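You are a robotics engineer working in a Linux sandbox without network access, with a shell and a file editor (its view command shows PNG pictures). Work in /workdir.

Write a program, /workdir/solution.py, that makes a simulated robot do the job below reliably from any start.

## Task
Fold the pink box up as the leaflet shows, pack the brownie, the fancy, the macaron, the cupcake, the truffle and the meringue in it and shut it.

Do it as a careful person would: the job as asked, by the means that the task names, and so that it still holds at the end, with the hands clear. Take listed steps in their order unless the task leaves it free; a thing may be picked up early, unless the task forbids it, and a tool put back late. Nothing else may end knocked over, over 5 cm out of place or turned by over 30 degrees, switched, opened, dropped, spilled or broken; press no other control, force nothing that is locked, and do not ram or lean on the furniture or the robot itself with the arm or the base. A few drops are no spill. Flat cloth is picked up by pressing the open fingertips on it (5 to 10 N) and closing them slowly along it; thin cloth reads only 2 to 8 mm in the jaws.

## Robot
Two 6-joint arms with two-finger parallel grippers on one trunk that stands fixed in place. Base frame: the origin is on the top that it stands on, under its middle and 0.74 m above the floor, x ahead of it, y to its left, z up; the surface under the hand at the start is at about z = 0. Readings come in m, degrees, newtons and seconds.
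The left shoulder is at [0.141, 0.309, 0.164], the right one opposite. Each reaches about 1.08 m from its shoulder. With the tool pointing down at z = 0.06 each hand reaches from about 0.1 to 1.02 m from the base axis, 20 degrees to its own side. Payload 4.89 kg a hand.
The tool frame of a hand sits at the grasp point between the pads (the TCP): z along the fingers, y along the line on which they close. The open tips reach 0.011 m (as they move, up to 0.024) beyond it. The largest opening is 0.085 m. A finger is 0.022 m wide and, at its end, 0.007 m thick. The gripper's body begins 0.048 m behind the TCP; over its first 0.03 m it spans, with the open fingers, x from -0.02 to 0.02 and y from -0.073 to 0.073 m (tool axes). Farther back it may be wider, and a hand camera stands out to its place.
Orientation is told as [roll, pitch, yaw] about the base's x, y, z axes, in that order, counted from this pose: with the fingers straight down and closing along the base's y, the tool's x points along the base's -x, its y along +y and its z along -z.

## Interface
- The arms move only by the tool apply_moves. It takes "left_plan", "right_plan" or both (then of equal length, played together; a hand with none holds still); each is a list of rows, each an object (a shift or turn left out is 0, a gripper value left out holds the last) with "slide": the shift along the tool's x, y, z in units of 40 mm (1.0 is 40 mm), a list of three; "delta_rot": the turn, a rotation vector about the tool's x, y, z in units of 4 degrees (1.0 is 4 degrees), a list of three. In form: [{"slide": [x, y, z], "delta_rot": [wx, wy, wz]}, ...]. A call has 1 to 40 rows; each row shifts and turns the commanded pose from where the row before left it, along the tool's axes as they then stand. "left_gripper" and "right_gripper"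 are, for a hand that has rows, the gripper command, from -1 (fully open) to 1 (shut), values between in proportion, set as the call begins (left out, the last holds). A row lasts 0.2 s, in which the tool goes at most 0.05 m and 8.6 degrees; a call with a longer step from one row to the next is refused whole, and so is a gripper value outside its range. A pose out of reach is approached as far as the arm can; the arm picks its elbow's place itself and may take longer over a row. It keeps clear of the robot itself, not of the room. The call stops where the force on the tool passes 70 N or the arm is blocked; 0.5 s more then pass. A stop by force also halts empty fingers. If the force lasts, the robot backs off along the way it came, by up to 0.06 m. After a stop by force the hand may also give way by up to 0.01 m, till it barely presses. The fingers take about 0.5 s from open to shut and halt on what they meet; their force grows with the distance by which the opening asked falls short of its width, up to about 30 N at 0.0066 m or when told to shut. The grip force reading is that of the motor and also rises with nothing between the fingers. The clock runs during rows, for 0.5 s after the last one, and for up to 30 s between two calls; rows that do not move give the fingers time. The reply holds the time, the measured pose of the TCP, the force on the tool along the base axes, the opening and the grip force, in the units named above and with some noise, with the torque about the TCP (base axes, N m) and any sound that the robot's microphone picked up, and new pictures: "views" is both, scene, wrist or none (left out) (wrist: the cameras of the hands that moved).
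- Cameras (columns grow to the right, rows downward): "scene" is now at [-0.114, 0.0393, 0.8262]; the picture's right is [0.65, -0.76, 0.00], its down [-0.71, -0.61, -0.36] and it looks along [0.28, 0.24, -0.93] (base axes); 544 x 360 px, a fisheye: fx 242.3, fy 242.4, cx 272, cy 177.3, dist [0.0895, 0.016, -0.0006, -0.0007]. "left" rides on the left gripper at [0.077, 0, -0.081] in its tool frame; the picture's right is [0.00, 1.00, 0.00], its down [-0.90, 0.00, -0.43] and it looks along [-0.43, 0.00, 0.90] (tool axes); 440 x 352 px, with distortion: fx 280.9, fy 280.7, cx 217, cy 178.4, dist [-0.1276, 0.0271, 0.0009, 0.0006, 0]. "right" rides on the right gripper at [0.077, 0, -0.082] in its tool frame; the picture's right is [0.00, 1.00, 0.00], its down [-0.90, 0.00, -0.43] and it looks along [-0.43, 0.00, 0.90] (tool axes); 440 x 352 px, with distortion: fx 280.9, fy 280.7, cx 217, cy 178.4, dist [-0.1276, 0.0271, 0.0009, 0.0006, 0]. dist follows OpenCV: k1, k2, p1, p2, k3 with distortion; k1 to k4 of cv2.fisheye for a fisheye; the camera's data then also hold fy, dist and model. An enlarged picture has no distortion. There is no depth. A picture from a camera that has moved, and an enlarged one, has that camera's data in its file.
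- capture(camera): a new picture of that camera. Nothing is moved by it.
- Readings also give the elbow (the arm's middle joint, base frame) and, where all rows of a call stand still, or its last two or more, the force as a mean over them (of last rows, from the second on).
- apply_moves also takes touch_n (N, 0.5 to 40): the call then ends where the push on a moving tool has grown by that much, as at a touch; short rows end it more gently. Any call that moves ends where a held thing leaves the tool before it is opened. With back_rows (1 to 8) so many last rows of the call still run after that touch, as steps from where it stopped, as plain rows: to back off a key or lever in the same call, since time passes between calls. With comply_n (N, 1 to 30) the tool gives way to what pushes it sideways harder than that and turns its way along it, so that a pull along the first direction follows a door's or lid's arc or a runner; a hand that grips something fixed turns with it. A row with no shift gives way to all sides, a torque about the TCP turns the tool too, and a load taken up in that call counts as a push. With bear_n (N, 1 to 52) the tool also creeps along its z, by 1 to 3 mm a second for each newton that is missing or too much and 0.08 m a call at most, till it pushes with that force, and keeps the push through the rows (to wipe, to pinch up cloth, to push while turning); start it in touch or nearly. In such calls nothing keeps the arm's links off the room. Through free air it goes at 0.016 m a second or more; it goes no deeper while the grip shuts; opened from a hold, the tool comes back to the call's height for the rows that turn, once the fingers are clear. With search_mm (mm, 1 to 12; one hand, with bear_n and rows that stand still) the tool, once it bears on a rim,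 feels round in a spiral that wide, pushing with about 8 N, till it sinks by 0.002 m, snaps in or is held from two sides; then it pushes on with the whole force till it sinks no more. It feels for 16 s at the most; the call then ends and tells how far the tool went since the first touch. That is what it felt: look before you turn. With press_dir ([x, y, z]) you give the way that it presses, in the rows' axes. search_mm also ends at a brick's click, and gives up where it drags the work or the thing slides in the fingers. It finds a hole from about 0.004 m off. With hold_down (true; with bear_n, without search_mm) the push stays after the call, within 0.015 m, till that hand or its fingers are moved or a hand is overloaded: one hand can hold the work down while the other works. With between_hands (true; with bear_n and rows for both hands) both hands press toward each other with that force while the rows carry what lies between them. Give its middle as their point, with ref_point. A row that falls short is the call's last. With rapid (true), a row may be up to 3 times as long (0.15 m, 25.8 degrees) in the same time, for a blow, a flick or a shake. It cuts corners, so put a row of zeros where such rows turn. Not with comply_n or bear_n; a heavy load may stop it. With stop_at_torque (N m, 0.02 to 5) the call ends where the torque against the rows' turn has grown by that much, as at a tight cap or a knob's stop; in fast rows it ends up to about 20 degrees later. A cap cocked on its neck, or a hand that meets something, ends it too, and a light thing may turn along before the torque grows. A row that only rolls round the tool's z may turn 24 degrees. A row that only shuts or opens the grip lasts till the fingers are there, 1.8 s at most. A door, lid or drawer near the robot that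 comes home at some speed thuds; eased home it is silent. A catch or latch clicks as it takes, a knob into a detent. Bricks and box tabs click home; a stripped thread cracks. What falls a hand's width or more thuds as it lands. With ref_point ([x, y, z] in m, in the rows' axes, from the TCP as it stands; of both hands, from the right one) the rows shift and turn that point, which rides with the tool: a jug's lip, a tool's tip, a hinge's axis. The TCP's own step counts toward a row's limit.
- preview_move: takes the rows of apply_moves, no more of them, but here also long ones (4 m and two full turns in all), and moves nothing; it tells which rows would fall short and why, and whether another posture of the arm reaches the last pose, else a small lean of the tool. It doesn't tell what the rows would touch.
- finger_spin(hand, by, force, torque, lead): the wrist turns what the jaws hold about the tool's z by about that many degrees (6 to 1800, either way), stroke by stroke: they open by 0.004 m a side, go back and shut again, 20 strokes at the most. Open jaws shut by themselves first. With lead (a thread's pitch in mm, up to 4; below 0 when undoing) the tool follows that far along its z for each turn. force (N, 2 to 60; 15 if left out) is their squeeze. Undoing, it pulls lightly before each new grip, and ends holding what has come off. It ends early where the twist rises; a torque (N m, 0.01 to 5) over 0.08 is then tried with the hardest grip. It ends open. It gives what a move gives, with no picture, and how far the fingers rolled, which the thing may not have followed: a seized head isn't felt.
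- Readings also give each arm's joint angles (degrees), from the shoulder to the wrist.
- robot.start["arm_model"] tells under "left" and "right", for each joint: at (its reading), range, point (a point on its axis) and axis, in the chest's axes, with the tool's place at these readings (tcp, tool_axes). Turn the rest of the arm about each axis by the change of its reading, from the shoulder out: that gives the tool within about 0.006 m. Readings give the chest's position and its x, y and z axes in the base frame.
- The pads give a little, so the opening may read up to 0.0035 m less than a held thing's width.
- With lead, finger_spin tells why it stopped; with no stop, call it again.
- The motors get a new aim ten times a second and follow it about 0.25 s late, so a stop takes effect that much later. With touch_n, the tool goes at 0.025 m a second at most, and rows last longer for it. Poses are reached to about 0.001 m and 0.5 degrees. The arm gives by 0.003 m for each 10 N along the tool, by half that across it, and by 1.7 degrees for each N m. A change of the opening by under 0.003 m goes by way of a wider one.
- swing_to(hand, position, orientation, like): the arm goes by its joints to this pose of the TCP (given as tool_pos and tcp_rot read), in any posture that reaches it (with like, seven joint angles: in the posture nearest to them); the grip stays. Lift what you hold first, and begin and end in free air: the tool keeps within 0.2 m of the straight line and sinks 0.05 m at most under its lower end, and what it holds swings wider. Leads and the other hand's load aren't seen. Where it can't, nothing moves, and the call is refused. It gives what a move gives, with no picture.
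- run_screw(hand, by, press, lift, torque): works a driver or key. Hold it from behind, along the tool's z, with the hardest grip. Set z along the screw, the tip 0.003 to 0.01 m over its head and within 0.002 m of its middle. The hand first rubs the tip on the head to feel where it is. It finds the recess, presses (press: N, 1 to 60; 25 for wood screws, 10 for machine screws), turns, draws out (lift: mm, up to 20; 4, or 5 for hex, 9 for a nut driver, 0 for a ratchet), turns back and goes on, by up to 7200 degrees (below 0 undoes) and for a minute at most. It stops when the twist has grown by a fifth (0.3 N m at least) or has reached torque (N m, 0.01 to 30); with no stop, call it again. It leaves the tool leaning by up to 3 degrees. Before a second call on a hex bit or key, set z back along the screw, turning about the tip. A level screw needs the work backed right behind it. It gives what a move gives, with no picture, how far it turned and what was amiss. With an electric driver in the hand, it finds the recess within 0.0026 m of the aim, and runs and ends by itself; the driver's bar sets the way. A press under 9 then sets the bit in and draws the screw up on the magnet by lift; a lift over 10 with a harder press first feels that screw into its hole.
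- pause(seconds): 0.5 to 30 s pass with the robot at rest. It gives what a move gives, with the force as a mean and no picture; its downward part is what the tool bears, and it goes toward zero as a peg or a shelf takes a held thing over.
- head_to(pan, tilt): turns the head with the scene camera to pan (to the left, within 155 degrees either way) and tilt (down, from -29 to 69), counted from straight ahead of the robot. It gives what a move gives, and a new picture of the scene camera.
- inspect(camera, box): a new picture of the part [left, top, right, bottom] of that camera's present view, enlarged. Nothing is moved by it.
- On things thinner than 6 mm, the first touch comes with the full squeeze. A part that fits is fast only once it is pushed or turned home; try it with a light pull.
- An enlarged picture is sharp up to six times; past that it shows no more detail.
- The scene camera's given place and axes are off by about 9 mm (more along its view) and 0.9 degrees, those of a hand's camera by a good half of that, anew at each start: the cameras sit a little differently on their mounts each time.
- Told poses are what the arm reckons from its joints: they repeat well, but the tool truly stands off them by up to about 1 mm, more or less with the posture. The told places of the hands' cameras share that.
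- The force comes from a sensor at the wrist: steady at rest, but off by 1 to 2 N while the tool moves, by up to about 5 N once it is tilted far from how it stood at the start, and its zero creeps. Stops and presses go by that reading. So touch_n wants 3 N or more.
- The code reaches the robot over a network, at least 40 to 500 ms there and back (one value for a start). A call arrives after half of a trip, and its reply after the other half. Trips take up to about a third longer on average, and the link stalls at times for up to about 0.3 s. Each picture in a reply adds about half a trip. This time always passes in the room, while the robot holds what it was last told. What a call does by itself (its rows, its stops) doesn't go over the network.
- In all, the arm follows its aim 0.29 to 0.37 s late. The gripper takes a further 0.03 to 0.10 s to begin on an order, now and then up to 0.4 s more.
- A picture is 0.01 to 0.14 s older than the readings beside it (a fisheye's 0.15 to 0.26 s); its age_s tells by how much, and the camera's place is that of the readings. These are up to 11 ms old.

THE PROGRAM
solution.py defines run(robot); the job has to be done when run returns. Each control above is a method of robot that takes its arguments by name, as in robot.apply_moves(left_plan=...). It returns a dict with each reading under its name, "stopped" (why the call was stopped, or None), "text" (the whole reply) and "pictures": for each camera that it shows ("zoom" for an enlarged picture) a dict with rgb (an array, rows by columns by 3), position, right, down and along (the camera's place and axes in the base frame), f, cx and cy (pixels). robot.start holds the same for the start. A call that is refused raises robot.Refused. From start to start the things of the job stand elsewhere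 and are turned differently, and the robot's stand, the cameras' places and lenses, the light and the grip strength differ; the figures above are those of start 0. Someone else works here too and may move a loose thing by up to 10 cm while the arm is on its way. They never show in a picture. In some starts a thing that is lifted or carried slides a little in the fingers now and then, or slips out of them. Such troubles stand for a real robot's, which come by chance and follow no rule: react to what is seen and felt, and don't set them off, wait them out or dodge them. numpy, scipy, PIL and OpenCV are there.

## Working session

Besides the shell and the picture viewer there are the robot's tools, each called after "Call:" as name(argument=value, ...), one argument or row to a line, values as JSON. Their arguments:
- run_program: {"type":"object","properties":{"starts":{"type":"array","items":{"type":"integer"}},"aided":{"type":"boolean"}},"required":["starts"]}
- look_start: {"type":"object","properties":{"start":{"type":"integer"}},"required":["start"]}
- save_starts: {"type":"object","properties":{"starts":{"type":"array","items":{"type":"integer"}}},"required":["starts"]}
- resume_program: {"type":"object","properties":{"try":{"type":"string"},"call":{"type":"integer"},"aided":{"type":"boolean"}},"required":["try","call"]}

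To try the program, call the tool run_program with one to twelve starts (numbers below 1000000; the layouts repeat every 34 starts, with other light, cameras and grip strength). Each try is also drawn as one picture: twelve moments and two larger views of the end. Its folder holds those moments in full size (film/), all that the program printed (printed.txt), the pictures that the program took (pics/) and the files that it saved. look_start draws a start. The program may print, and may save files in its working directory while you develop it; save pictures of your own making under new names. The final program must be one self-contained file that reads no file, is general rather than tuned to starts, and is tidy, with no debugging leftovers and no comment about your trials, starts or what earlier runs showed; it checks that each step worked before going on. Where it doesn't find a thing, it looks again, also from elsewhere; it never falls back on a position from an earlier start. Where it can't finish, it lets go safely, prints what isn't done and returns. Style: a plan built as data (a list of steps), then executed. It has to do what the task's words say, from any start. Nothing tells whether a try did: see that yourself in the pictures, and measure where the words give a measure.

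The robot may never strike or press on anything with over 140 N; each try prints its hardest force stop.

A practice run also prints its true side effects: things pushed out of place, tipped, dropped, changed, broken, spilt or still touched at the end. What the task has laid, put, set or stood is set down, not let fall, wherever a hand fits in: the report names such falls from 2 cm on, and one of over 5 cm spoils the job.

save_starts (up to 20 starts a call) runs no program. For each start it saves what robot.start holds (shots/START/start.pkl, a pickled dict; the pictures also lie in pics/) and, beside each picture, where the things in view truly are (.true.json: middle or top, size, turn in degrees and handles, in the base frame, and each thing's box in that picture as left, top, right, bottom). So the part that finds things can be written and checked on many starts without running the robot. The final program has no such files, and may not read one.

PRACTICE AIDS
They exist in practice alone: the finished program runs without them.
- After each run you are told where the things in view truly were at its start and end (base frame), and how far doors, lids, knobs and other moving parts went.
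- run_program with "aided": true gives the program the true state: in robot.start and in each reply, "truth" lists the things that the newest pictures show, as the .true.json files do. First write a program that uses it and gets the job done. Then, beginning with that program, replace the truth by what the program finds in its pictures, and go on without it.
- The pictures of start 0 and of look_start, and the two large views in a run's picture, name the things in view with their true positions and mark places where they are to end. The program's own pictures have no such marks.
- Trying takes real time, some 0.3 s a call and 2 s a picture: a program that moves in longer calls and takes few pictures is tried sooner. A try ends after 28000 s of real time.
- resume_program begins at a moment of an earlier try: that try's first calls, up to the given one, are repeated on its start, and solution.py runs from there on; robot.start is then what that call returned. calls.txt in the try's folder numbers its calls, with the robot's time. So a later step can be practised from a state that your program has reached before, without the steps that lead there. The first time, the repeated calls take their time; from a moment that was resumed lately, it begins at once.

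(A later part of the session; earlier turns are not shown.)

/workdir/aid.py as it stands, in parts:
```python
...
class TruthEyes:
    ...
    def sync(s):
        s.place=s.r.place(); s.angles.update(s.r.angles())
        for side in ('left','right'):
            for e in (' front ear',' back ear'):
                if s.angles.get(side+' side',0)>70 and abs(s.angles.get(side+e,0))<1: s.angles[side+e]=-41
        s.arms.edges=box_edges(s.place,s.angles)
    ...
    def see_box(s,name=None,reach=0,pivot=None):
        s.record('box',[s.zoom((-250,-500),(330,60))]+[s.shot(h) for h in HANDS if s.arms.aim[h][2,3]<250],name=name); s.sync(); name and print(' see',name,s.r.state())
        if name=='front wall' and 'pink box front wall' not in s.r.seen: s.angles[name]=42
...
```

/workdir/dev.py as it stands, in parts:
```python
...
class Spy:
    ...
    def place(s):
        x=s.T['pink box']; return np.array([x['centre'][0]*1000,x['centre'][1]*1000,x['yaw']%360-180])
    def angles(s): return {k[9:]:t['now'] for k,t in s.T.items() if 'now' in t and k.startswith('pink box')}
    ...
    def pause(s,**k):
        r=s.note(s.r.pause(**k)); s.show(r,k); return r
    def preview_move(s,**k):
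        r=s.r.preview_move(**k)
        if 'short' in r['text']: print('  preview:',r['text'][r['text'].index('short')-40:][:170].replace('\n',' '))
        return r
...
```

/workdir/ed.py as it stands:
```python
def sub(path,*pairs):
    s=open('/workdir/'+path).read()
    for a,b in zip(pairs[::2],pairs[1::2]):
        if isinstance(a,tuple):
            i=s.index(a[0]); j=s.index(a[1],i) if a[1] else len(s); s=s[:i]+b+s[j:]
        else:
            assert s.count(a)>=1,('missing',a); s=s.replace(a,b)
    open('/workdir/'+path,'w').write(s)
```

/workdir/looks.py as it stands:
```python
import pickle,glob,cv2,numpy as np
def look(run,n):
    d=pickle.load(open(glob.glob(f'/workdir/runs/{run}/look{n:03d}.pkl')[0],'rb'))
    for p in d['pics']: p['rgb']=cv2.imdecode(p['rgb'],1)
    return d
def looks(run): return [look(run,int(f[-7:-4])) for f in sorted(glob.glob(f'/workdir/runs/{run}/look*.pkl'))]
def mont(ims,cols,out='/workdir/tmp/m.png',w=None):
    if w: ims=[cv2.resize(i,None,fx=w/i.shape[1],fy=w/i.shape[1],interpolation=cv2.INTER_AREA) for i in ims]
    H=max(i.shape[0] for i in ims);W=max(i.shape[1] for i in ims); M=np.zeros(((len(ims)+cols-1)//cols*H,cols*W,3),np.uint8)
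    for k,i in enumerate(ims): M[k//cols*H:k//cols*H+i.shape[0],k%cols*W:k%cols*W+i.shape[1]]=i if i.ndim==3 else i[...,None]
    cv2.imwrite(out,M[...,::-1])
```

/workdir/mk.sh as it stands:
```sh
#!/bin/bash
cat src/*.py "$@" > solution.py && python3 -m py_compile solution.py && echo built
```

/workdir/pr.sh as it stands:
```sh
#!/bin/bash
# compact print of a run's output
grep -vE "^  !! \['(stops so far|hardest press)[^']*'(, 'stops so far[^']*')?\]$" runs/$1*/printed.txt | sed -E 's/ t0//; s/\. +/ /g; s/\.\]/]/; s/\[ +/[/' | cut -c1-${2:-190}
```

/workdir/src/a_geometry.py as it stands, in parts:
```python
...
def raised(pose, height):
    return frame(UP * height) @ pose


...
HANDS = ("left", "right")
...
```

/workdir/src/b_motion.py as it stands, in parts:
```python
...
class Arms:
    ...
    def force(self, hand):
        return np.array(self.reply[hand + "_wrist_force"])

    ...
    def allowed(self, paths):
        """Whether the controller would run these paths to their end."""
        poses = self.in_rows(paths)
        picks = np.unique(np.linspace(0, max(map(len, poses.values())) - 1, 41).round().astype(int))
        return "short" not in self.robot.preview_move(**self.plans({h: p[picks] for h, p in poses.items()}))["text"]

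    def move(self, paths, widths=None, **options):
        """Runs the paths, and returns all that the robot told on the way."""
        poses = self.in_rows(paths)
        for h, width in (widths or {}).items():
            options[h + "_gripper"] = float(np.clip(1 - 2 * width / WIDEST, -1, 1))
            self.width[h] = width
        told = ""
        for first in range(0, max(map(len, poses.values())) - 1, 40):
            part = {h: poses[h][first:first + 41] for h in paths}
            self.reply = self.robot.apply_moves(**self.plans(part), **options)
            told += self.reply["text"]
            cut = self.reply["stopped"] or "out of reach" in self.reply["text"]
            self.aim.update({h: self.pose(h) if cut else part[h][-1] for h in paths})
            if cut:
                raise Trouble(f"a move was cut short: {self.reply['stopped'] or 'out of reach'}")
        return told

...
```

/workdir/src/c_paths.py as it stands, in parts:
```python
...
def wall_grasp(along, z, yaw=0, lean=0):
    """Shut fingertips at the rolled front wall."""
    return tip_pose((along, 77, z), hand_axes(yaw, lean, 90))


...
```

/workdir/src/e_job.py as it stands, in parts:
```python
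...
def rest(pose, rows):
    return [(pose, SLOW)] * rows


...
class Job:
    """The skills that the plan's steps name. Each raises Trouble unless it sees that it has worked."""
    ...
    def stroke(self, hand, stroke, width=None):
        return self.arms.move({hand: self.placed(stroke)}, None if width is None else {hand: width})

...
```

```bash
cd /workdir
./pr.sh 049_start17 130 | sed -n '/raise and/,$p' | head -42; grep -n " 6[4-7][0-9]\.[0-9] s" runs/049_start12/calls.txt | cut -d: -f2 | tr '\n' ';' | sed 's/apply_moves/a/g; s/preview_move/p/g; s/inspect/i/g'; python3 - <<'E'
from looks import *
d=look('049_start12',1); im=d['pics'][3]['rgb'][150:380,155:510]
mont([cv2.resize(im,None,fx=3.4,fy=3.4,interpolation=cv2.INTER_CUBIC)],1)
E
ls pics runs/002_start1/pics runs/003_start11/pics | head -30 | tr '\n' ' '
```

```text
# raise and lock the front wall 317
322 L11 o46.1 g0.1 F[0,0,0] R11 o22.1 g0.0 F[0,0,0] B[93 -179 -20]
325 L3 o46.1 g0.1 F[1,0,1] B[93 -179 -20]
328 L8 o1.9 g35.5 F[1,0,0] B[108 -181 -35]
330 L4 o46.1 g0.0 F[0,1,0] B[108 -181 -35]
336 L22 o0.0 g33.3 F[0,0,0] R22 o0.0 g33.3 F[0,0,-1] B[108 -181 -35]
340 R4 o0.0 g31.9 F[-1,-7,24] B[108 -181 -35]
348 L32 o0.0 g33.5 F[1,0,1] B[107 -181 -35] iw=9
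354 L25 o0.0 g33.4 F[1,0,0] B[107 -181 -35] iw=11 wt=2
 see front wall B[107 -181 -35] 
363 L27 o31.9 g1.0 F[2,0,3] B[107 -181 -35] iw=30 wt=22 fw=90
364 R1 o0.0 g33.9 F[0,0,-1] B[107 -181 -35]
368 R13 o0.0 g34.0 F[0,1,-1] B[107 -181 -35] wt=23
371 L10 o32.4 g0.9 F[0,0,3] B[107 -181 -35] iw=44 wt=102 lfe=92
376 L16 o6.5 g41.8 F[1,0,1] B[107 -181 -35] iw=107 wt=74 rfe=90 lfe=90
378 L4 o16.1 g0.1 F[1,0,0] B[107 -180 -35] iw=105 fw=90
380 L5 o0.0 g31.9 F[-1,3,10] B[108 -180 -35]
381 L1 o0.0 g31.9 F[-1,3,13] B[108 -180 -35]
383 L1 o0.0 g31.9 F[-1,5,16] B[108 -180 -35]
384 L1 o0.0 g31.7 F[-2,3,20] B[108 -180 -35]
385 L1 o0.0 g32.0 F[-2,3,23] B[108 -180 -35]
387 L2 o0.0 g32.3 F[1,0,0] B[108 -180 -35]
390 L6 o31.9 g0.1 F[0,0,1] B[108 -180 -35]
394 L17 o6.5 g42.1 F[1,0,1] B[107 -181 -35] iw=108 wt=72
397 L4 o15.6 g1.4 F[0,0,0] B[111 -175 -35] t9 iw=92 wt=75
399 L5 o6.5 g27.4 F[0,0,0] B[108 -181 -35] iw=106 wt=74
400 L1 o6.5 g27.6 F[0,0,0] B[108 -181 -35] t1
402 L1 o6.5 g27.0 F[1,0,1] B[108 -181 -35]
403 L1 o6.5 g27.7 F[1,0,1] B[108 -181 -35]
404 L1 o6.5 g27.4 F[0,0,1] B[108 -181 -35]
406 L2 o6.7 g28.4 F[0,2,-4] B[107 -180 -35] t2
409 L6 o31.7 g0.0 F[0,0,1] B[110 -173 -36] t2 iw=105
414 L17 o6.5 g41.6 F[1,0,1] B[107 -181 -35] t1 iw=110 wt=71
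416 L4 o16.3 g0.5 F[0,0,0] B[111 -175 -35] t7 iw=92 wt=74 rbe=92
418 L5 o6.5 g41.8 F[1,0,1] B[107 -181 -35] iw=107
420 L1 o6.5 g42.2 F[0,0,1] B[107 -181 -35]
421 L1 o6.5 g42.0 F[1,0,0] B[107 -181 -35]
422 L1 o6.5 g42.1 F[0,0,1] B[107 -181 -35]
423 L1 o6.5 g41.7 F[0,0,1] B[107 -181 -35]
425 L2 o6.5 g41.5 F[0,-1,-5] B[107 -180 -35] t2 iw=108 wt=73
428 L6 o38.9 g4.8 F[3,-1,8] B[108 -182 -35] t3 iw=67 fw=50 wt=52
Could not raise and lock the front wall: the tabs did not click home.
420 640.0 s a;421 642.2 s a;422 642.5 s capture;423 642.8 s p;424 644.0 s a;425 644.2 s i;426 644.6 s capture;427 646.1 s a;428 648.8 s a;429 649.0 s p;430 651.6 s a;431 658.3 s a;432 660.9 s a;433 663.5 s a;434 664.8 s a;435 666.1 s a;436 667.3 s a;437 668.5 s a;438 669.8 s a;439 670.8 s a;440 672.0 s a;441 675.8 s pause;442 676.0 s p;pics:  runs/002_start1/pics: 000_left.json 000_left.png 000_right.json 000_right.png 000_scene.json 000_scene.png  runs/003_start11/pics: 000_left.json 000_left.png 000_right.json 000_right.png 000_scene.json 000_scene.png 001_zoom.json 001_zoom.png 002_zoom.json 002_zoom.png 003_zoom.json 003_zoom.png 004_zoom.json 004_zoom.png 005_zoom.json 005_zoom.png 006_zoom.json 006_zoom.png 
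```

View /workdir/tmp/m.png

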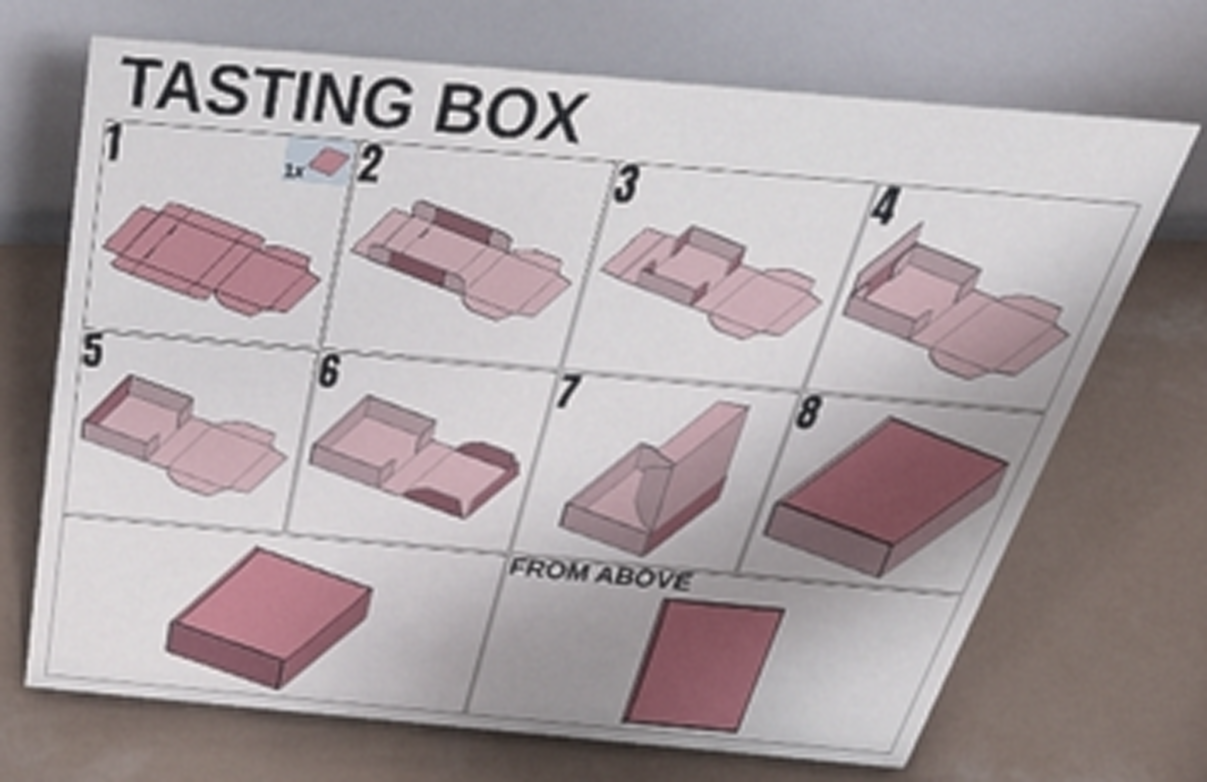

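```bash
cd /workdir && grep -E " 3(6[0-9]|7[0-9])\.[0-9] s" runs/049_start17/calls.txt | tr '\n' ';'; python3 - <<'E'
from ed import sub
sub('dev.py',"r['text'][r['text'].index('short')-40:][:170]","r['text'][:230]")
from looks import *
d=looks('049_start12')[-1]; print(d['truth']['pink box lid'],d['truth']['pink box lid flap'],[k for k in d['truth'] if not k.startswith('pink')],d['truth']['pink box'])
E
cat > res.py <<'E'
# ---- dev: resume helper
def resumed(robot,leaflet=(300,-250,0),wall=590):
    R=Spy(robot); job=Job(R); E=job.eyes; E.cam=R.capture(camera='scene')['pictures']['scene']
    for h in HANDS: R.capture(camera=h)
    job.arms.leaflet=leaflet; job.arms.wall=(wall,0,0); E.sync(); return job,R,job.arms,E
def fine(R,names):
    R.state=lambda: f'B{R.place()} t{R.T["pink box"]["tilt"]} '+' '.join(f"{R.T['pink box '+n]['now']:.1f}" if 'pink box '+n in R.seen else '?' for n in names)
E
cat > e8.py <<'E'
def run(robot):
    job,R,A,E=resumed(robot)
    if E.angles.get('lid flap',0)>50 or E.angles.get('lid',0)>50:
        fine(R,('back wall','lid','lid flap','left lid wing')); p=A.aim['right']
        for d in (2,4,6,8,10):
            A.move({'right':[(raised(p,-d),3)]})
            if A.force('right')[2]>14: break
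        E.see_box(); R.pause(seconds=5)
        for d in (-3,0,4,10,25): A.move({'right':[(raised(p,d),4)]})
        R.pause(seconds=2); E.see_box()
    else:
        R.capture(camera='left'); fine(R,('front wall','wall top','inner wall')); low=wall_grasp(0,11)
        job.stroke("left", rest(low, 5),0); job.stroke('left',[(wall_grasp(0, 11, lean=6), 5)]*5); job.stroke('left',rest(low, 3))
        job.stroke('left',rest(low,1),10)
        for lean in (3,6,9,12,15,8,0): job.stroke('left',[(wall_grasp(0, 11, lean=lean), 5)]*2)
        job.stroke('left',rest(low,1),0); job.stroke('left',rest(low,1),20)
E
./mk.sh dev.py aid.py res.py e8.py
```

```text
193 362.6 s apply_moves;194 364.0 s apply_moves;195 364.4 s preview_move;196 368.2 s apply_moves;197 371.3 s apply_moves;198 375.7 s apply_moves;199 377.8 s apply_moves;200 379.9 s apply_moves;{'name': 'pink box lid', 'centre': [-0.074, -0.193, 0.001], 'moves': 'turns', 'axis': [0.0, 1.0, 0.0], 'pivot': [0.002, -0.193, 0.001], 'now': -0.0, 'shut_open': [90.0, 0.0]} {'name': 'pink box lid flap', 'centre': [-0.146, -0.193, 0.023], 'handles': [[-0.143, -0.193, 0.037]], 'moves': 'turns', 'axis': [0.0, 1.0, 0.0], 'pivot': [-0.15, -0.193, 0.001], 'now': 100.3, 'shut_open': [90.0, 0.0]} ['brownie', 'fancy', 'macaron', 'cupcake', 'truffle', 'meringue', 'leaflet', 'plug'] {'name': 'pink box', 'centre': [0.135, -0.193, 0.001], 'size': [0.202, 0.159, 0.002], 'yaw': 90.0, 'tilt': 0, 'foot_top_z': [0.0, 0.002]}
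built
```

Call:
resume_program(
  try="runs/049_start12",
  call=439,
  aided=true,
)

```text
start 12: the program ran to its end; ended at 693 s after 20 calls; force stops 0; side effects: cake box lid is still touched; picture: runs/050_start12/film.png
truly, at the start (base frame, m): pink box middle [0.053, -0.201, 0.001], turned 143.0 degrees; brownie middle [0.491, 0.07, 0.011], turned -133.0 degrees; pink box inside top [0.052, -0.202, 0.002], turned 143.0 degrees; fancy middle [0.054, 0.222, 0.012], turned -143.0 degrees; macaron middle [0.271, 0.167, 0.012], turned 96.0 degrees; cupcake middle [0.486, 0.461, 0.018], turned 132.0 degrees; truffle middle [0.375, 0.184, 0.013], turned 108.0 degrees; meringue middle [0.36, 0.376, 0.016], turned -93.0 degrees; leaflet middle [0.383, -0.267, 0.133], turned -96.0 degrees; pink box left front ear middle [0.218, -0.193, 0.001], turned to -0.0 degrees (shut 90.0, open 0.0); pink box inner wall middle [0.151, -0.072, 0.001], turned to -0.0 degrees (shut 90.0, open 0.0); pink box wall top middle [0.134, -0.094, 0.001], turned to -0.0 degrees (shut 90.0, open 0.0); pink box front wall middle [0.117, -0.117, 0.001], turned to -0.0 degrees (shut 90.0, open 0.0)
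truly, at the end (base frame, m): pink box middle [0.112, -0.195, 0.001], turned 90.0 degrees; pink box lid middle [0.105, -0.195, 0.066], turned to 82.6 degrees (shut 90.0, open 0.0); pink box lid flap middle [0.18, -0.196, 0.058], turned to 100.1 degrees (shut 90.0, open 0.0); pink box wall top middle [0.19, -0.196, 0.053], turned to 86.0 degrees (shut 90.0, open 0.0); pink box inner wall middle [0.187, -0.196, 0.028], turned to 93.2 degrees (shut 90.0, open 0.0); pink box front wall middle [0.192, -0.196, 0.027], turned to 89.5 degrees (shut 90.0, open 0.0); pink box right lid wing middle [0.113, -0.099, 0.047], turned to 94.2 degrees (shut 90.0, open 0.0); pink box left lid wing middle [0.112, -0.292, 0.047], turned to 92.7 degrees (shut 90.0, open 0.0); pink box right side middle [0.113, -0.094, 0.027], turned to 90.5 degrees (shut 90.0, open 0.0); pink box left side middle [0.112, -0.296, 0.027], turned to 89.9 degrees (shut 90.0, open 0.0); pink box back wall middle [0.031, -0.195, 0.027], turned to 87.2 degrees (shut 90.0, open 0.0); pink box right back ear middle [0.036, -0.122, 0.027], turned to 91.3 degrees (shut 90.0, open 0.0); leaflet middle [0.384, -0.267, 0.133], turned -96.0 degrees; plug middle [0.2, 0.39, 0.014], turned -168.0 degrees
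truly, parts that move: pink box left front ear turns from 90 (shut) to 0 (open) degrees: -0 at the start, -77.2 to 156.7 on the way, 89.6 at the end; pink box inner wall turns from 90 (shut) to 0 (open) degrees: -0 at the start, -0 to 106.1 on the way, 93.2 at the end; pink box wall top turns from 90 (shut) to 0 (open) degrees: -0 at the start, -0 to 102.3 on the way, 86 at the end; pink box front wall turns from 90 (shut) to 0 (open) degrees: -0 at the start, -0 to 90.5 on the way, 89.5 at the end; pink box right lid wing turns from 90 (shut) to 0 (open) degrees: 0 at the start, 0 to 163.2 on the way, 94.2 at the end; pink box right back ear turns from 90 (shut) to 0 (open) degrees: 0 at the start, -78.7 to 157.2 on the way, 91.3 at the end; pink box lid turns from 90 (shut) to 0 (open) degrees: 0 at the start, 0 to 92.3 on the way, 82.6 at the end; pink box lid flap turns from 90 (shut) to 0 (open) degrees: 0 at the start, 0 to 172 on the way, 100.1 at the end
673 R1 o0.0 g23.6 F[0,0,2] B[ 112. -195. -90.] t0 90.5 92.2 100.1 92.8
674 R1 o0.0 g23.8 F[-1,-1,6] B[ 112. -195. -90.] t0 90.5 92.2 100.1 92.8
675 R1 o0.0 g24.4 F[-2,-3,13] B[ 112. -195. -90.] t0 90.5 92.2 100.3 92.8
676 R1 o0.0 g23.0 F[-3,-4,16] B[ 112. -195. -90.] t0 90.6 92.2 100.5 92.8
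683 B[ 112. -195. -90.] t0 90.5 92.2 ? 92.7
684 R2 o0.0 g24.2 F[0,0,4] B[ 112. -195. -90.] t0 90.4 92.3 ? 92.7
685 R1 o0.0 g23.9 F[0,0,1] B[ 112. -195. -90.] t0 90.3 91.4 ? 92.7
686 R1 o0.0 g24.1 F[0,0,1] B[ 112. -195. -90.] t0 90.0 89.4 ? 92.7
687 R2 o0.0 g23.6 F[0,0,0] B[ 112. -195. -90.] t0 89.4 87.4 ? 92.7
689 R4 o0.0 g24.4 F[0,0,0] B[ 112. -195. -90.] t0 87.2 82.6 ? 92.7
692 B[ 112. -195. -90.] t0 87.2 82.6 ? 92.7
```

Call:
resume_program(
  try="runs/049_start17",
  call=197,
  aided=true,
)

```text
start 17: the program ran to its end; ended at 395 s after 17 calls; force stops 0; side effects: none; picture: runs/051_start17/film.png
truly, at the start (base frame, m): pink box middle [0.047, -0.198, 0.001], turned -170.0 degrees; brownie middle [0.112, 0.292, 0.011], turned -141.0 degrees; pink box inside top [0.047, -0.199, 0.002], turned -170.0 degrees; fancy middle [0.076, 0.146, 0.012], turned -1.0 degrees; macaron middle [0.23, 0.102, 0.012], turned -159.0 degrees; cupcake middle [0.393, 0.055, 0.018], turned 63.0 degrees; truffle middle [0.285, 0.284, 0.013], turned 160.0 degrees; meringue middle [0.515, 0.313, 0.016], turned -124.0 degrees; leaflet middle [0.41, -0.248, 0.133], turned -92.0 degrees; pink box left front ear middle [0.155, -0.072, 0.001], turned to -0.0 degrees (shut 90.0, open 0.0); pink box left side middle [0.173, -0.177, 0.001], turned to 0.0 degrees (shut 90.0, open 0.0)
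truly, at the end (base frame, m): pink box middle [0.108, -0.182, 0.001], turned 145.0 degrees; brownie middle [0.112, 0.292, 0.011], turned -141.0 degrees; pink box inside top [0.108, -0.183, 0.002], turned 145.0 degrees; fancy middle [0.076, 0.146, 0.012], turned -1.0 degrees; macaron middle [0.23, 0.102, 0.012], turned -159.0 degrees; truffle middle [0.285, 0.284, 0.013], turned 160.0 degrees; pink box inner wall middle [0.151, -0.12, 0.028], turned to 97.5 degrees (shut 90.0, open 0.0); pink box front wall middle [0.154, -0.116, 0.027], turned to 89.5 degrees (shut 90.0, open 0.0); pink box wall top middle [0.153, -0.118, 0.053], turned to 81.7 degrees (shut 90.0, open 0.0); pink box right side middle [0.026, -0.124, 0.027], turned to 91.0 degrees (shut 90.0, open 0.0); pink box left side middle [0.191, -0.24, 0.027], turned to 90.5 degrees (shut 90.0, open 0.0); pink box right back ear middle [0.005, -0.202, 0.026], turned to 92.0 degrees (shut 90.0, open 0.0); pink box left back ear middle [0.124, -0.286, 0.027], turned to 92.1 degrees (shut 90.0, open 0.0); pink box back wall middle [0.047, -0.268, 0.001], turned to -0.1 degrees (shut 90.0, open 0.0); leaflet middle [0.41, -0.248, 0.133], turned -92.0 degrees; pink box lid middle [-0.011, -0.351, 0.001], turned to 0.1 degrees (shut 90.0, open 0.0)
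truly, parts that move: pink box left front ear turns from 90 (shut) to 0 (open) degrees: -0 at the start, -77.4 to 157.4 on the way, 91.8 at the end; pink box left side turns from 90 (shut) to 0 (open) degrees: 0 at the start, 0 to 163.3 on the way, 90.5 at the end; pink box right side turns from 90 (shut) to 0 (open) degrees: 0 at the start, 0 to 163.4 on the way, 91 at the end; pink box right back ear turns from 90 (shut) to 0 (open) degrees: 0 at the start, -79.7 to 157.4 on the way, 92 at the end; pink box right front ear turns from 90 (shut) to 0 (open) degrees: -0 at the start, -77.9 to 157.1 on the way, 92 at the end; pink box back wall turns from 90 (shut) to 0 (open) degrees: -0 at the start, -2.9 to 0.3 on the way, -0.1 at the end; pink box front wall turns from 90 (shut) to 0 (open) degrees: -0 at the start, -0 to 90.5 on the way, 89.5 at the end; pink box wall top turns from 90 (shut) to 0 (open) degrees: -0 at the start, -0 to 102.3 on the way, 81.7 at the end
376 L6 o6.5 g26.7 F[2,0,3] B[ 108. -183. -35.] t0 90.0 74.1 106.3
378 L5 o6.5 g27.7 F[1,1,4] B[ 107. -183. -35.] t6 89.8 74.2 106.2
380 L3 o6.5 g27.0 F[1,1,6] B[ 108. -182. -35.] t0 89.8 74.4 105.9
381 L1 o10.3 g0.0 F[1,1,0] B[ 108. -182. -35.] t0 89.6 79.8 99.3
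383 L2 o10.3 g0.0 F[1,0,0] B[ 108. -182. -35.] t0 89.5 80.0 99.2
384 L2 o10.3 g0.1 F[1,0,0] B[ 108. -181. -35.] t0 89.5 80.3 98.8
386 L2 o10.8 g1.7 F[0,0,1] B[ 109. -180. -35.] t1 89.6 80.5 98.6
387 L2 o10.8 g1.9 F[0,0,0] B[ 109. -181. -35.] t4 89.6 80.6 98.6
389 L2 o10.8 g2.3 F[1,0,0] B[ 109. -180. -35.] t7 89.6 80.6 98.5
390 L2 o10.3 g0.9 F[1,0,-1] B[ 109. -180. -35.] t1 89.6 80.8 98.4
392 L2 o10.3 g0.0 F[1,0,0] B[ 109. -181. -35.] t0 89.5 80.9 98.3
393 L1 o6.5 g41.9 F[1,0,1] B[ 108. -182. -35.] t0 89.7 81.4 99.1
395 L1 o19.9 g0.0 F[1,0,0] B[ 108. -182. -35.] t0 89.5 81.7 97.5
```

```bash
cd /workdir && ls && wc -l src/* && cat mk.sh && cat src/a_geometry.py
```

```text
__pycache__
aid.py
arm.py
cam.py
dev.py
dry.sh
e1.py
e2.py
e3.py
e4.py
e5.py
e6.py
e7.py
e8.py
ed.py
exp_common.py
kin.py
lib0.py
load.py
looks.py
mk.sh
mont.py
opt.py
pics
pr.sh
res.py
runs
search.py
shots
solution.py
src
start0
sur.py
tmp
  253 src/a_geometry.py
  185 src/b_motion.py
  111 src/c_paths.py
  453 src/e_job.py
   74 src/f_plan.py
 1076 total
#!/bin/bash
cat src/*.py "$@" > solution.py && python3 -m py_compile solution.py && echo built
"""Folds the pink box, packs the six sweets in it and shuts it.

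Lengths are in mm and angles in degrees. A pose is a 4 x 4 matrix. The box frame sits in the
middle of the box's floor, with X toward its left side and Y toward its front wall.
"""
from collections import namedtuple
from contextlib import suppress

import cv2
import numpy as np
from scipy.optimize import least_squares
from scipy.spatial.transform import Rotation


class Trouble(Exception):
    """A step cannot be done, or did not work."""


# ---------------------------------------------------------------- geometry

UP = np.array([0.0, 0.0, 1.0])
FINGERS_DOWN = np.diag([-1.0, 1.0, -1.0])


def sin(angle):
    return np.sin(np.radians(angle))


def cos(angle):
    return np.cos(np.radians(angle))


def atan2(y, x):
    return np.degrees(np.arctan2(y, x))


def dot(a, b):
    return np.einsum("...i,...i->...", a, b)


def norm(a):
    return np.linalg.norm(a, axis=-1)


def turn(axis, angle):
    return Rotation.from_rotvec(np.multiply(axis, np.radians(angle))).as_matrix()


def frame(origin=(0, 0, 0), axes=np.eye(3)):
    pose = np.eye(4)
    pose[:3, :3], pose[:3, 3] = axes, origin
    return pose


def on_table(x, y, yaw):
    return frame((x, y, 0), turn(UP, yaw))


def carry(pose, points):
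    return np.asarray(points, float) @ pose[:3, :3].T + pose[:3, 3]


def raised(pose, height):
    return frame(UP * height) @ pose


def hand_axes(yaw, lean=0, toward=0):
    """Fingers down and turned by yaw, with the wrist leaning over toward a direction."""
    return turn((-sin(toward), cos(toward), 0), lean) @ turn(UP, yaw) @ FINGERS_DOWN


def segment_gaps(a, b):
    """Distances between segments, given as (..., 2, 3) arrays."""
    u, v, r = a[..., 1, :] - a[..., 0, :], b[..., 1, :] - b[..., 0, :], a[..., 0, :] - b[..., 0, :]
    uu, vv, uv, ur, vr = dot(u, u), dot(v, v), dot(u, v), dot(u, r), dot(v, r)
    s = np.clip((uv * vr - ur * vv) / (uu * vv - uv * uv + 1e-3), 0, 1)
    t = np.clip((uv * s + vr) / vv, 0, 1)
    s = np.clip((uv * t - ur) / uu, 0, 1)
    return norm(r + s[..., None] * u - t[..., None] * v)


def capsule_gaps(a, radii_a, b, radii_b):
    """Free space between each capsule of a and each capsule of b."""
    return segment_gaps(a[..., :, None, :, :], b[..., None, :, :, :]) - radii_a[:, None] - radii_b


# ---------------------------------------------------------------- the box

CARD = 1.6
Panel = namedtuple("Panel", "parent crease outward outline")


def oblong(x0, x1, y0, y1):
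    return [(x0, y0), (x1, y0), (x1, y1), (x0, y1)]


def with_right_twins(panels):
    for name, p in list(panels.items()):
        if name.startswith("left"):
            crease, outward, *outline = [(-x, y) for x, y in [p.crease, p.outward] + p.outline[::-1]]
            panels[name.replace("left", "right")] = Panel(
                p.parent.replace("left", "right"), crease, outward, outline)
    return panels


PANELS = with_right_twins({
    "floor": Panel(None, None, None, oblong(-101, 101, -80, 79.3)),
    "front wall": Panel("floor", (0, 79.3), (0, 1), oblong(-101, 101, 79.3, 131.7)),
    "wall top": Panel("front wall", (0, 131.7), (0, 1), oblong(-99, 99, 131.7, 135.9)),
    "inner wall": Panel("wall top", (0, 135.9), (0, 1),
                        [(-99, 135.9), (99, 135.9), (96, 186), (-96, 186)]),
    "back wall": Panel("floor", (0, -80), (0, -1), oblong(-101, 101, -132, -80)),
    "lid": Panel("back wall", (0, -132), (0, -1), oblong(-97.5, 97.5, -284, -132)),
    "lid flap": Panel("lid", (0, -284), (0, -1), [(-93, -284), (-82, -328), (82, -328), (93, -284)]),
    "left side": Panel("floor", (101, 0), (1, 0), oblong(101, 153.5, -78.3, 77.3)),
    "left front ear": Panel("left side", (127, 77.3), (0, 1),
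                            [(103.5, 77.3), (152.5, 77.3), (152.5, 116), (142, 136), (103.5, 136)]),
    "left back ear": Panel("left side", (127, -78.3), (0, -1),
                           [(103.5, -78.3), (103.5, -137), (142, -137), (152.5, -118), (152.5, -78.3)]),
    "left lid wing": Panel("lid", (97.5, -224), (1, 0),
                           [(97.5, -138), (97.5, -279), (141.5, -263), (141.5, -186), (128, -159),
                            (116, -146), (105, -140)]),
})


def panel_poses(angles):
    """What carries each panel from the flat blank to its place, for these crease angles."""
    poses = {"floor": frame(UP * CARD / 2)}
    for name, p in PANELS.items():
        if p.parent:
            crease = np.array([*p.crease, 0])
            axes = turn((p.outward[1], -p.outward[0], 0), angles.get(name, 0))
            poses[name] = poses[p.parent] @ frame(crease - axes @ crease, axes)
    return poses


def box_outlines(place, angles):
    base = on_table(*place)
    return {name: carry(base @ pose, [(x, y, 0) for x, y in PANELS[name].outline])
            for name, pose in panel_poses(angles).items()}


def box_edges(place, angles):
    return np.concatenate([np.stack([c, np.roll(c, -1, 0)], 1)
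                           for c in box_outlines(place, angles).values()])


# The squeeze is by how much the jaws are asked to shut past the width: a grip of 1 to 2 N.
Sweet = namedtuple("Sweet", "length width height cornered squeeze")
SWEETS = {
    "brownie": Sweet(46, 34, 22, True, 3.0),
    "fancy": Sweet(40, 40, 24, True, 1.8),
    "macaron": Sweet(41, 41, 23, False, 1.5),
    "cupcake": Sweet(40, 40, 37, False, 4.0),
    "truffle": Sweet(31, 31, 27, False, 2.8),
    "meringue": Sweet(40, 40, 31, False, 0.9),
}

# ---------------------------------------------------------------- the robot's body

HANDS = ("left", "right")
OTHER = {"left": "right", "right": "left"}
MIRROR = {"left": np.array([1, -1, 1]), "right": np.array([1, 1, 1])}
ARM_FOOT = np.array([60, -420, 164])
JOINT_RANGE = np.array([[-170, 170], [-95, 112], [2, 164], [-66, 273], [8, 170], [-175, 175]])
WIDEST = 85
FINGERTIPS = np.array([11, 6.8])
# Capsules: base, shoulder, upper arm, elbow, forearm, three of the wrist, then those of the hand.
RADII = np.array([75, 84, 55, 78, 42, 40, 40, 40, 40, 22, 24, 24, 15, 15, 11, 11])
MAST = np.array([[(0, 0, -10), (0, 0, 40)], [(-60, 0, 90), (45, 0, 90)], [(0, 0, 100), (-100, 0, 850)]])
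MAST_RADII = np.array([52, 30, 20])
FEET = np.array([MAST[0], [(60, -420, 0), (60, -420, 60)]])
FEET_RADII = np.array([52, 97])


def tip_reach(width):
    """How far the fingertips stand out beyond the TCP at this opening."""
    return np.sqrt(57.5 ** 2 - (width / 2 - 5.65) ** 2) - 33


def tip_pose(point, axes, width=0):
    return frame(np.asarray(point, float) - axes[:, 2] * tip_reach(width), axes)


def tip_extent(axes, direction):
    """How far the shut fingertips reach from their middle in a direction."""
    return np.abs(np.asarray(direction) @ axes[:, :2]) @ FINGERTIPS


def hand_capsules(width):
    tip = tip_reach(width)
    body = [[(0, 0, -180), (0, 0, -115)], [(0, -20, -70), (0, 20, -70)],
            [(-38, 0, -110), (-38, 0, -95)], [(82, -5, -100), (82, 5, -100)]]
    links = [[(0, s * (width / 2 + 22), tip - 54), (0, s * (51 + width * 0.12), -65 - width / 4)]
             for s in (1, -1)]
    fingers = [[(0, s * (width / 2 + 4), tip - 9), (0, s * (width / 2 + 7), tip - 50)] for s in (1, -1)]
    return np.array(body + links + fingers)


def arm_joints(hand, poses):
    """The six joint angles for each pose of the TCP."""
    x, z, p = (np.asarray(poses)[..., :3, i] * MIRROR[hand] for i in (0, 2, 3))
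    wrist = p - 242 * z - ARM_FOOT
    reach = np.sqrt(np.maximum(norm(wrist[..., :2]) ** 2 - 134 ** 2, 0))
    pan = (atan2(wrist[..., 1], wrist[..., 0]) - atan2(134, reach) + 180) % 360 - 180
    ahead = np.stack([cos(pan), sin(pan), 0 * pan], -1)
    pitch = atan2(-dot(z, ahead), -z[..., 2])
    swing = np.degrees(np.arccos(np.clip(dot(z, np.cross(UP, ahead)), -1, 1)))
    link = ahead * cos(pitch)[..., None] - UP * sin(pitch)[..., None]
    u, v = dot(wrist - 100 * link, ahead), (wrist - 100 * link)[..., 2]
    elbow = np.degrees(np.arccos(np.clip((u * u + v * v - 425 ** 2 - 392 ** 2) / (2 * 425 * 392), -1, 1)))
    lift = atan2(u, v) - atan2(392 * sin(elbow), 425 + 392 * cos(elbow))
    roll = atan2(dot(x, np.cross(link, z)), -dot(x, link))
    return np.stack([pan, lift, elbow, lift + elbow - pitch, swing, roll], -1)


def arm_shape(hand, joints, width):
    """The poses of the TCP (n, 4, 4) and the arm's capsules (n, 16, 2, 3) for rows of joint angles."""
    pan, lift, elbow, bend, swing, roll = np.atleast_2d(joints).T[..., None]
    ahead = np.hstack([cos(pan), sin(pan), 0 * pan])
    side = np.cross(UP, ahead)
    pitch = lift + elbow - bend
    upper = 425 * (ahead * sin(lift) + UP * cos(lift))
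    w1 = upper + 392 * (ahead * sin(lift + elbow) + UP * cos(lift + elbow)) + 7 * side
    link = ahead * cos(pitch) - UP * sin(pitch)
    w2 = w1 + 127 * side
    w3 = w2 + 100 * link
    z = side * cos(swing) - sin(swing) * (ahead * sin(pitch) + UP * cos(pitch))
    x = np.cross(link, z) * sin(roll) - link * cos(roll)
    ends = [(0 * z - 100 * UP, 0 * z + 20 * UP), (38 * side, 158 * side),
            (138 * side, 138 * side + 0.94 * upper), (upper + 27 * side, upper + 147 * side),
            (upper + 7 * side, w1), (w1 - 20 * side, w1 + 120 * side),
            (w2 - 10 * link, w3 + 10 * link), (w3 - 20 * z, w3 + 60 * z)]
    mirror = MIRROR[hand]
    arm = (np.transpose(ends, (2, 0, 1, 3)) + ARM_FOOT) * mirror
    x, z, p = x * mirror, z * mirror, (w3 + 242 * z + ARM_FOOT) * mirror
    poses = np.tile(np.eye(4), (len(p), 1, 1))
    poses[:, :3] = np.stack([x, np.cross(z, x), z, p], -1)
    gripper = p[:, None, None] + np.einsum("nij,cej->ncei", poses[:, :3, :3], hand_capsules(width))
    return poses, np.concatenate([arm, gripper], 1)


def body_clearance(joints, capsules):
    """Free space of one arm to the mast, to its own base and to its joint stops."""
    own = capsule_gaps(capsules[:, 5:], RADII[5:], capsules[:, :5], RADII[:5])
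    own[:, :3, 4] = np.inf
    mast = capsule_gaps(capsules[:, 2:], RADII[2:], MAST, MAST_RADII)
    stops = np.minimum(joints - JOINT_RANGE[:, 0], JOINT_RANGE[:, 1] - joints).min(-1)
    _, lift, elbow, bend = joints.T[:4]
    reach = 425 * sin(lift) + 392 * sin(lift + elbow) + 100 * cos(lift + elbow - bend)
    return np.minimum.reduce([own.min((1, 2)), mast.min((1, 2)) + 7, 7 * stops, reach - 85])
```

```bash
cd /workdir && cat src/b_motion.py
```

```text
# ---------------------------------------------------------------- moving the arms

FAST, SLOW = 48, 12  # mm in a row of 0.2 s
ROW_TURN = 8.4
ELBOW_ROOM = 950  # how far to either side the arms may swing
LEAFLET_SIZE = np.array([193, 420, 270])
LEAFLET_SLOPE = 33
PARKED = {"left": frame((380, 330, 330), hand_axes(-45)), "right": frame((-250, -260, 300), hand_axes(110))}
ASIDE = {**PARKED, "left": frame((230, 760, 380), hand_axes(20))}


class Arms:
    """Moves the hands, and keeps them clear of the robot and of what is known to stand around."""

    def __init__(self, robot):
        self.robot = robot
        self.reply = robot.start
        self.aim = {h: self.pose(h) for h in HANDS}
        self.width = {h: self.opening(h) for h in HANDS}
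        self.leaflet = None  # x, y and yaw of the middle of its front foot
        self.wall = None  # the same, for the wall behind the table
        self.edges = np.zeros((0, 2, 3))
        self.random = np.random.default_rng(0)

    def pose(self, hand):
        axes = Rotation.from_euler("xyz", self.reply[hand + "_tcp_rot"], degrees=True).as_matrix()
        return frame(np.multiply(self.reply[hand + "_tool_pos"], 1000), axes @ FINGERS_DOWN)

    def opening(self, hand):
        return 1000 * self.reply[hand + "_opening"]

    def force(self, hand):
        return np.array(self.reply[hand + "_wrist_force"])

    def in_rows(self, paths):
        """Cuts lists of (pose, pace), run together, into the poses between rows. A repeat is a rest."""
        poses = {h: [self.aim[h]] for h in paths}
        for i in range(max(map(len, paths.values()))):
            steps, count = {}, 1
            for h, path in paths.items():
                goal, pace = path[min(i, len(path) - 1)]
                at = poses[h][-1]
                shift = goal[:3, 3] - at[:3, 3]
                twist = Rotation.from_matrix(at[:3, :3].T @ goal[:3, :3]).as_rotvec(degrees=True)
                steps[h] = at, shift, twist
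                count = max(count, int(np.ceil(max(norm(shift) / pace, norm(twist) / ROW_TURN) - 1e-6)))
            for h, (at, shift, twist) in steps.items():
                poses[h] += [frame(at[:3, 3] + shift * t, at[:3, :3] @ turn(twist, t))
                             for t in np.arange(1, count + 1) / count]
        return {h: np.array(p) for h, p in poses.items()}

    @staticmethod
    def plans(poses):
        return {h + "_plan": [{"slide": (step[:3, 3] / 40).tolist(),
                               "delta_rot": (Rotation.from_matrix(step[:3, :3]).as_rotvec(degrees=True) / 4).tolist()}
                              for step in np.linalg.inv(p[:-1]) @ p[1:]] for h, p in poses.items()}

    def allowed(self, paths):
        """Whether the controller would run these paths to their end."""
        poses = self.in_rows(paths)
        picks = np.unique(np.linspace(0, max(map(len, poses.values())) - 1, 41).round().astype(int))
        return "short" not in self.robot.preview_move(**self.plans({h: p[picks] for h, p in poses.items()}))["text"]

    def move(self, paths, widths=None, **options):
        """Runs the paths, and returns all that the robot told on the way."""
        poses = self.in_rows(paths)
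        for h, width in (widths or {}).items():
            options[h + "_gripper"] = float(np.clip(1 - 2 * width / WIDEST, -1, 1))
            self.width[h] = width
        told = ""
        for first in range(0, max(map(len, poses.values())) - 1, 40):
            part = {h: poses[h][first:first + 41] for h in paths}
            self.reply = self.robot.apply_moves(**self.plans(part), **options)
            told += self.reply["text"]
            cut = self.reply["stopped"] or "out of reach" in self.reply["text"]
            self.aim.update({h: self.pose(h) if cut else part[h][-1] for h in paths})
            if cut:
                raise Trouble(f"a move was cut short: {self.reply['stopped'] or 'out of reach'}")
        return told

    def to_furniture(self, points):
        """How far points stand off the wall and the leaflet. Until these are seen, only the air close by is free."""
        if self.wall is None:
            return np.minimum(580 - points[..., 0], np.maximum(points[..., 2] - LEAFLET_SIZE[2], 240 - points[..., 0]))
        x, y, z = np.moveaxis(carry(np.linalg.inv(on_table(*self.leaflet)), points), -1, 0)
        depth, length, height = LEAFLET_SIZE
        leaflet = np.maximum.reduce([z * sin(LEAFLET_SLOPE) - x * cos(LEAFLET_SLOPE), x - depth,
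                                     np.abs(y) - length / 2, z - height])
        wall = -carry(np.linalg.inv(on_table(*self.wall)), points)[..., 0]
        sides = np.minimum(ELBOW_ROOM, 620 + 1.5 * points[..., 2]) - np.abs(points[..., 1])
        return np.minimum.reduce([leaflet, wall, sides])

    def room(self, hand, joints, width):
        """Free space of one arm to the fixed things for rows of joint angles, and its capsules."""
        capsules = arm_shape(hand, joints, width)[1]
        gaps = self.to_furniture(capsules[:, 3:]) - RADII[3:, None]
        return np.minimum(gaps.min((1, 2)), body_clearance(joints, capsules)), capsules

    def clearances(self, joints, widths):
        """Free space of both arms, for rows of twelve joint angles: one column for each kind."""
        columns, shapes = [], []
        for h, part in zip(HANDS, np.split(np.atleast_2d(joints), 2, 1)):
            gaps, capsules = self.room(h, part, widths[h])
            shapes.append(capsules)
            columns += [gaps, (capsules[:, 5:, :, 2] - RADII[5:, None]).min((1, 2)) - 50,
                        capsule_gaps(capsules[:, 5:], RADII[5:], self.edges, 0).min((1, 2), initial=99)]
        return np.stack(columns + [capsule_gaps(shapes[0], RADII, shapes[1], RADII).min((1, 2))], 1)

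    def joints(self, poses):
        return np.concatenate([arm_joints(h, poses.get(h, self.aim[h])) for h in HANDS])

    def room_alone(self, hand, poses, width, parked=PARKED):
        """Free space of one arm at each of these poses, with the other one out of the way."""
        gaps, capsules = self.room(hand, arm_joints(hand, poses), width)
        other = arm_shape(OTHER[hand], arm_joints(OTHER[hand], parked[OTHER[hand]]), 0)[1]
        return np.minimum(gaps, capsule_gaps(capsules, RADII, other, RADII).min((1, 2)) + 10)

    def route(self, start, goal, widths, moving, margin):
        """Joint angles that lead from start to goal through free space: two random trees that meet."""
        ends = np.array([start, goal])
        tight = self.clearances(ends, widths) - 3
        growth = (margin - 28) / 60 * np.array(["left" in moving, 0, 0, "right" in moving, 0, 0, 1])

        def reach(a, b):
            line = np.linspace(a, b, int(np.abs(b - a).max() / 2.5) + 2)
            away = np.abs(line[:, None] - ends).max(-1, keepdims=True)
            need = np.minimum((tight + growth * away).min(1), margin)
            blocked = (self.clearances(line, widths) < need).any(1)
            return line[max(blocked.argmax() - 2, 0)] if blocked.any() else b

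        if reach(start, goal) is goal:
            return [start, goal]
        spread = np.tile([20, 14, 18, 25, 18, 45], 2) * np.repeat([h in moving for h in HANDS], 6)
        trees = [[[start]], [[goal]]]
        for attempt in range(1500):
            target = start + (goal - start) * np.repeat(self.random.random(2), 6)
            target = target + spread * self.random.normal(size=12) * self.random.uniform(0.1, min(0.3 + attempt / 50, 1.5))
            if attempt % 3 == 2 and attempt > 30:
                open_air = frame(self.random.uniform((150, -200, 120), (380, 330, 330)), FINGERS_DOWN)
                hand = self.random.choice(list(moving))
                target[6 * HANDS.index(hand):][:5] = arm_joints(hand, open_air)[:5]
            for tree in trees[::1 if attempt % 2 else -1]:
                branch = min(tree, key=lambda b: norm(b[-1] - target))
                target = reach(branch[-1], target)
                tree.append(branch + [target])
            if trees[0][-1][-1] is trees[1][-1][-1]:
                break
        else:
            raise Trouble("no free way for the arms")
        way = trees[0][-1] + trees[1][-1][-2::-1]
        for share in (1, 0.5, 1, 0.5, 0.25, 1, 0.15):
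            for i in range(len(way) - 2, 0, -1):
                point = way[i] + share * ((way[i - 1] + way[i + 1]) / 2 - way[i])
                if reach(way[i - 1], point) is point and reach(way[i + 1], point) is point:
                    way[i:i + 1] = [] if share == 1 else [point]
        return way

    def travel(self, goals, widths=None, **options):
        """Takes hands through the air to poses."""
        for h in goals:
            if norm(self.pose(h)[:3, 3] - self.aim[h][:3, 3]) > 2.5 and norm(self.force(h)) < 6:
                self.aim[h] = self.pose(h)
        planned = {**self.width, **(widths or {})}
        start, goal = self.joints({}), self.joints(goals)
        if self.clearances(goal, planned)[0, [0, 3, 6]].min() < -10:
            raise Trouble("no room for the hand")
        for margin in (28, 36, 44, 30, 52, 60):
            way = self.route(start, goal, planned, goals, margin)
            line = np.concatenate([np.linspace(a, b, int(np.abs(b - a).max() * 4) + 2) for a, b in zip(way, way[1:])])
            poses = {h: arm_shape(h, part, 0)[0] for h, part in zip(HANDS, np.split(line, 2, 1)) if h in goals}
            cost = 0
            for p in poses.values():
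                steps = np.linalg.inv(p[:-1]) @ p[1:]
                twist = np.degrees(Rotation.from_matrix(steps[:, :3, :3]).magnitude())
                cost = np.maximum(cost, np.maximum(norm(steps[:, :3, 3]) / FAST, twist / ROW_TURN))
            cost = np.append(0, np.cumsum(cost))
            picks = [0]
            while cost[-1] - cost[picks[-1]] > 1:
                picks.append(np.searchsorted(cost, cost[picks[-1]] + 1) - 1)
            paths = {h: [(p, FAST) for p in [*poses[h][picks[1:]], goals[h]]] for h in goals}
            if self.allowed(paths):
                return self.move(paths, widths, **options)
        raise Trouble("the controller allows no way for the arms")
```

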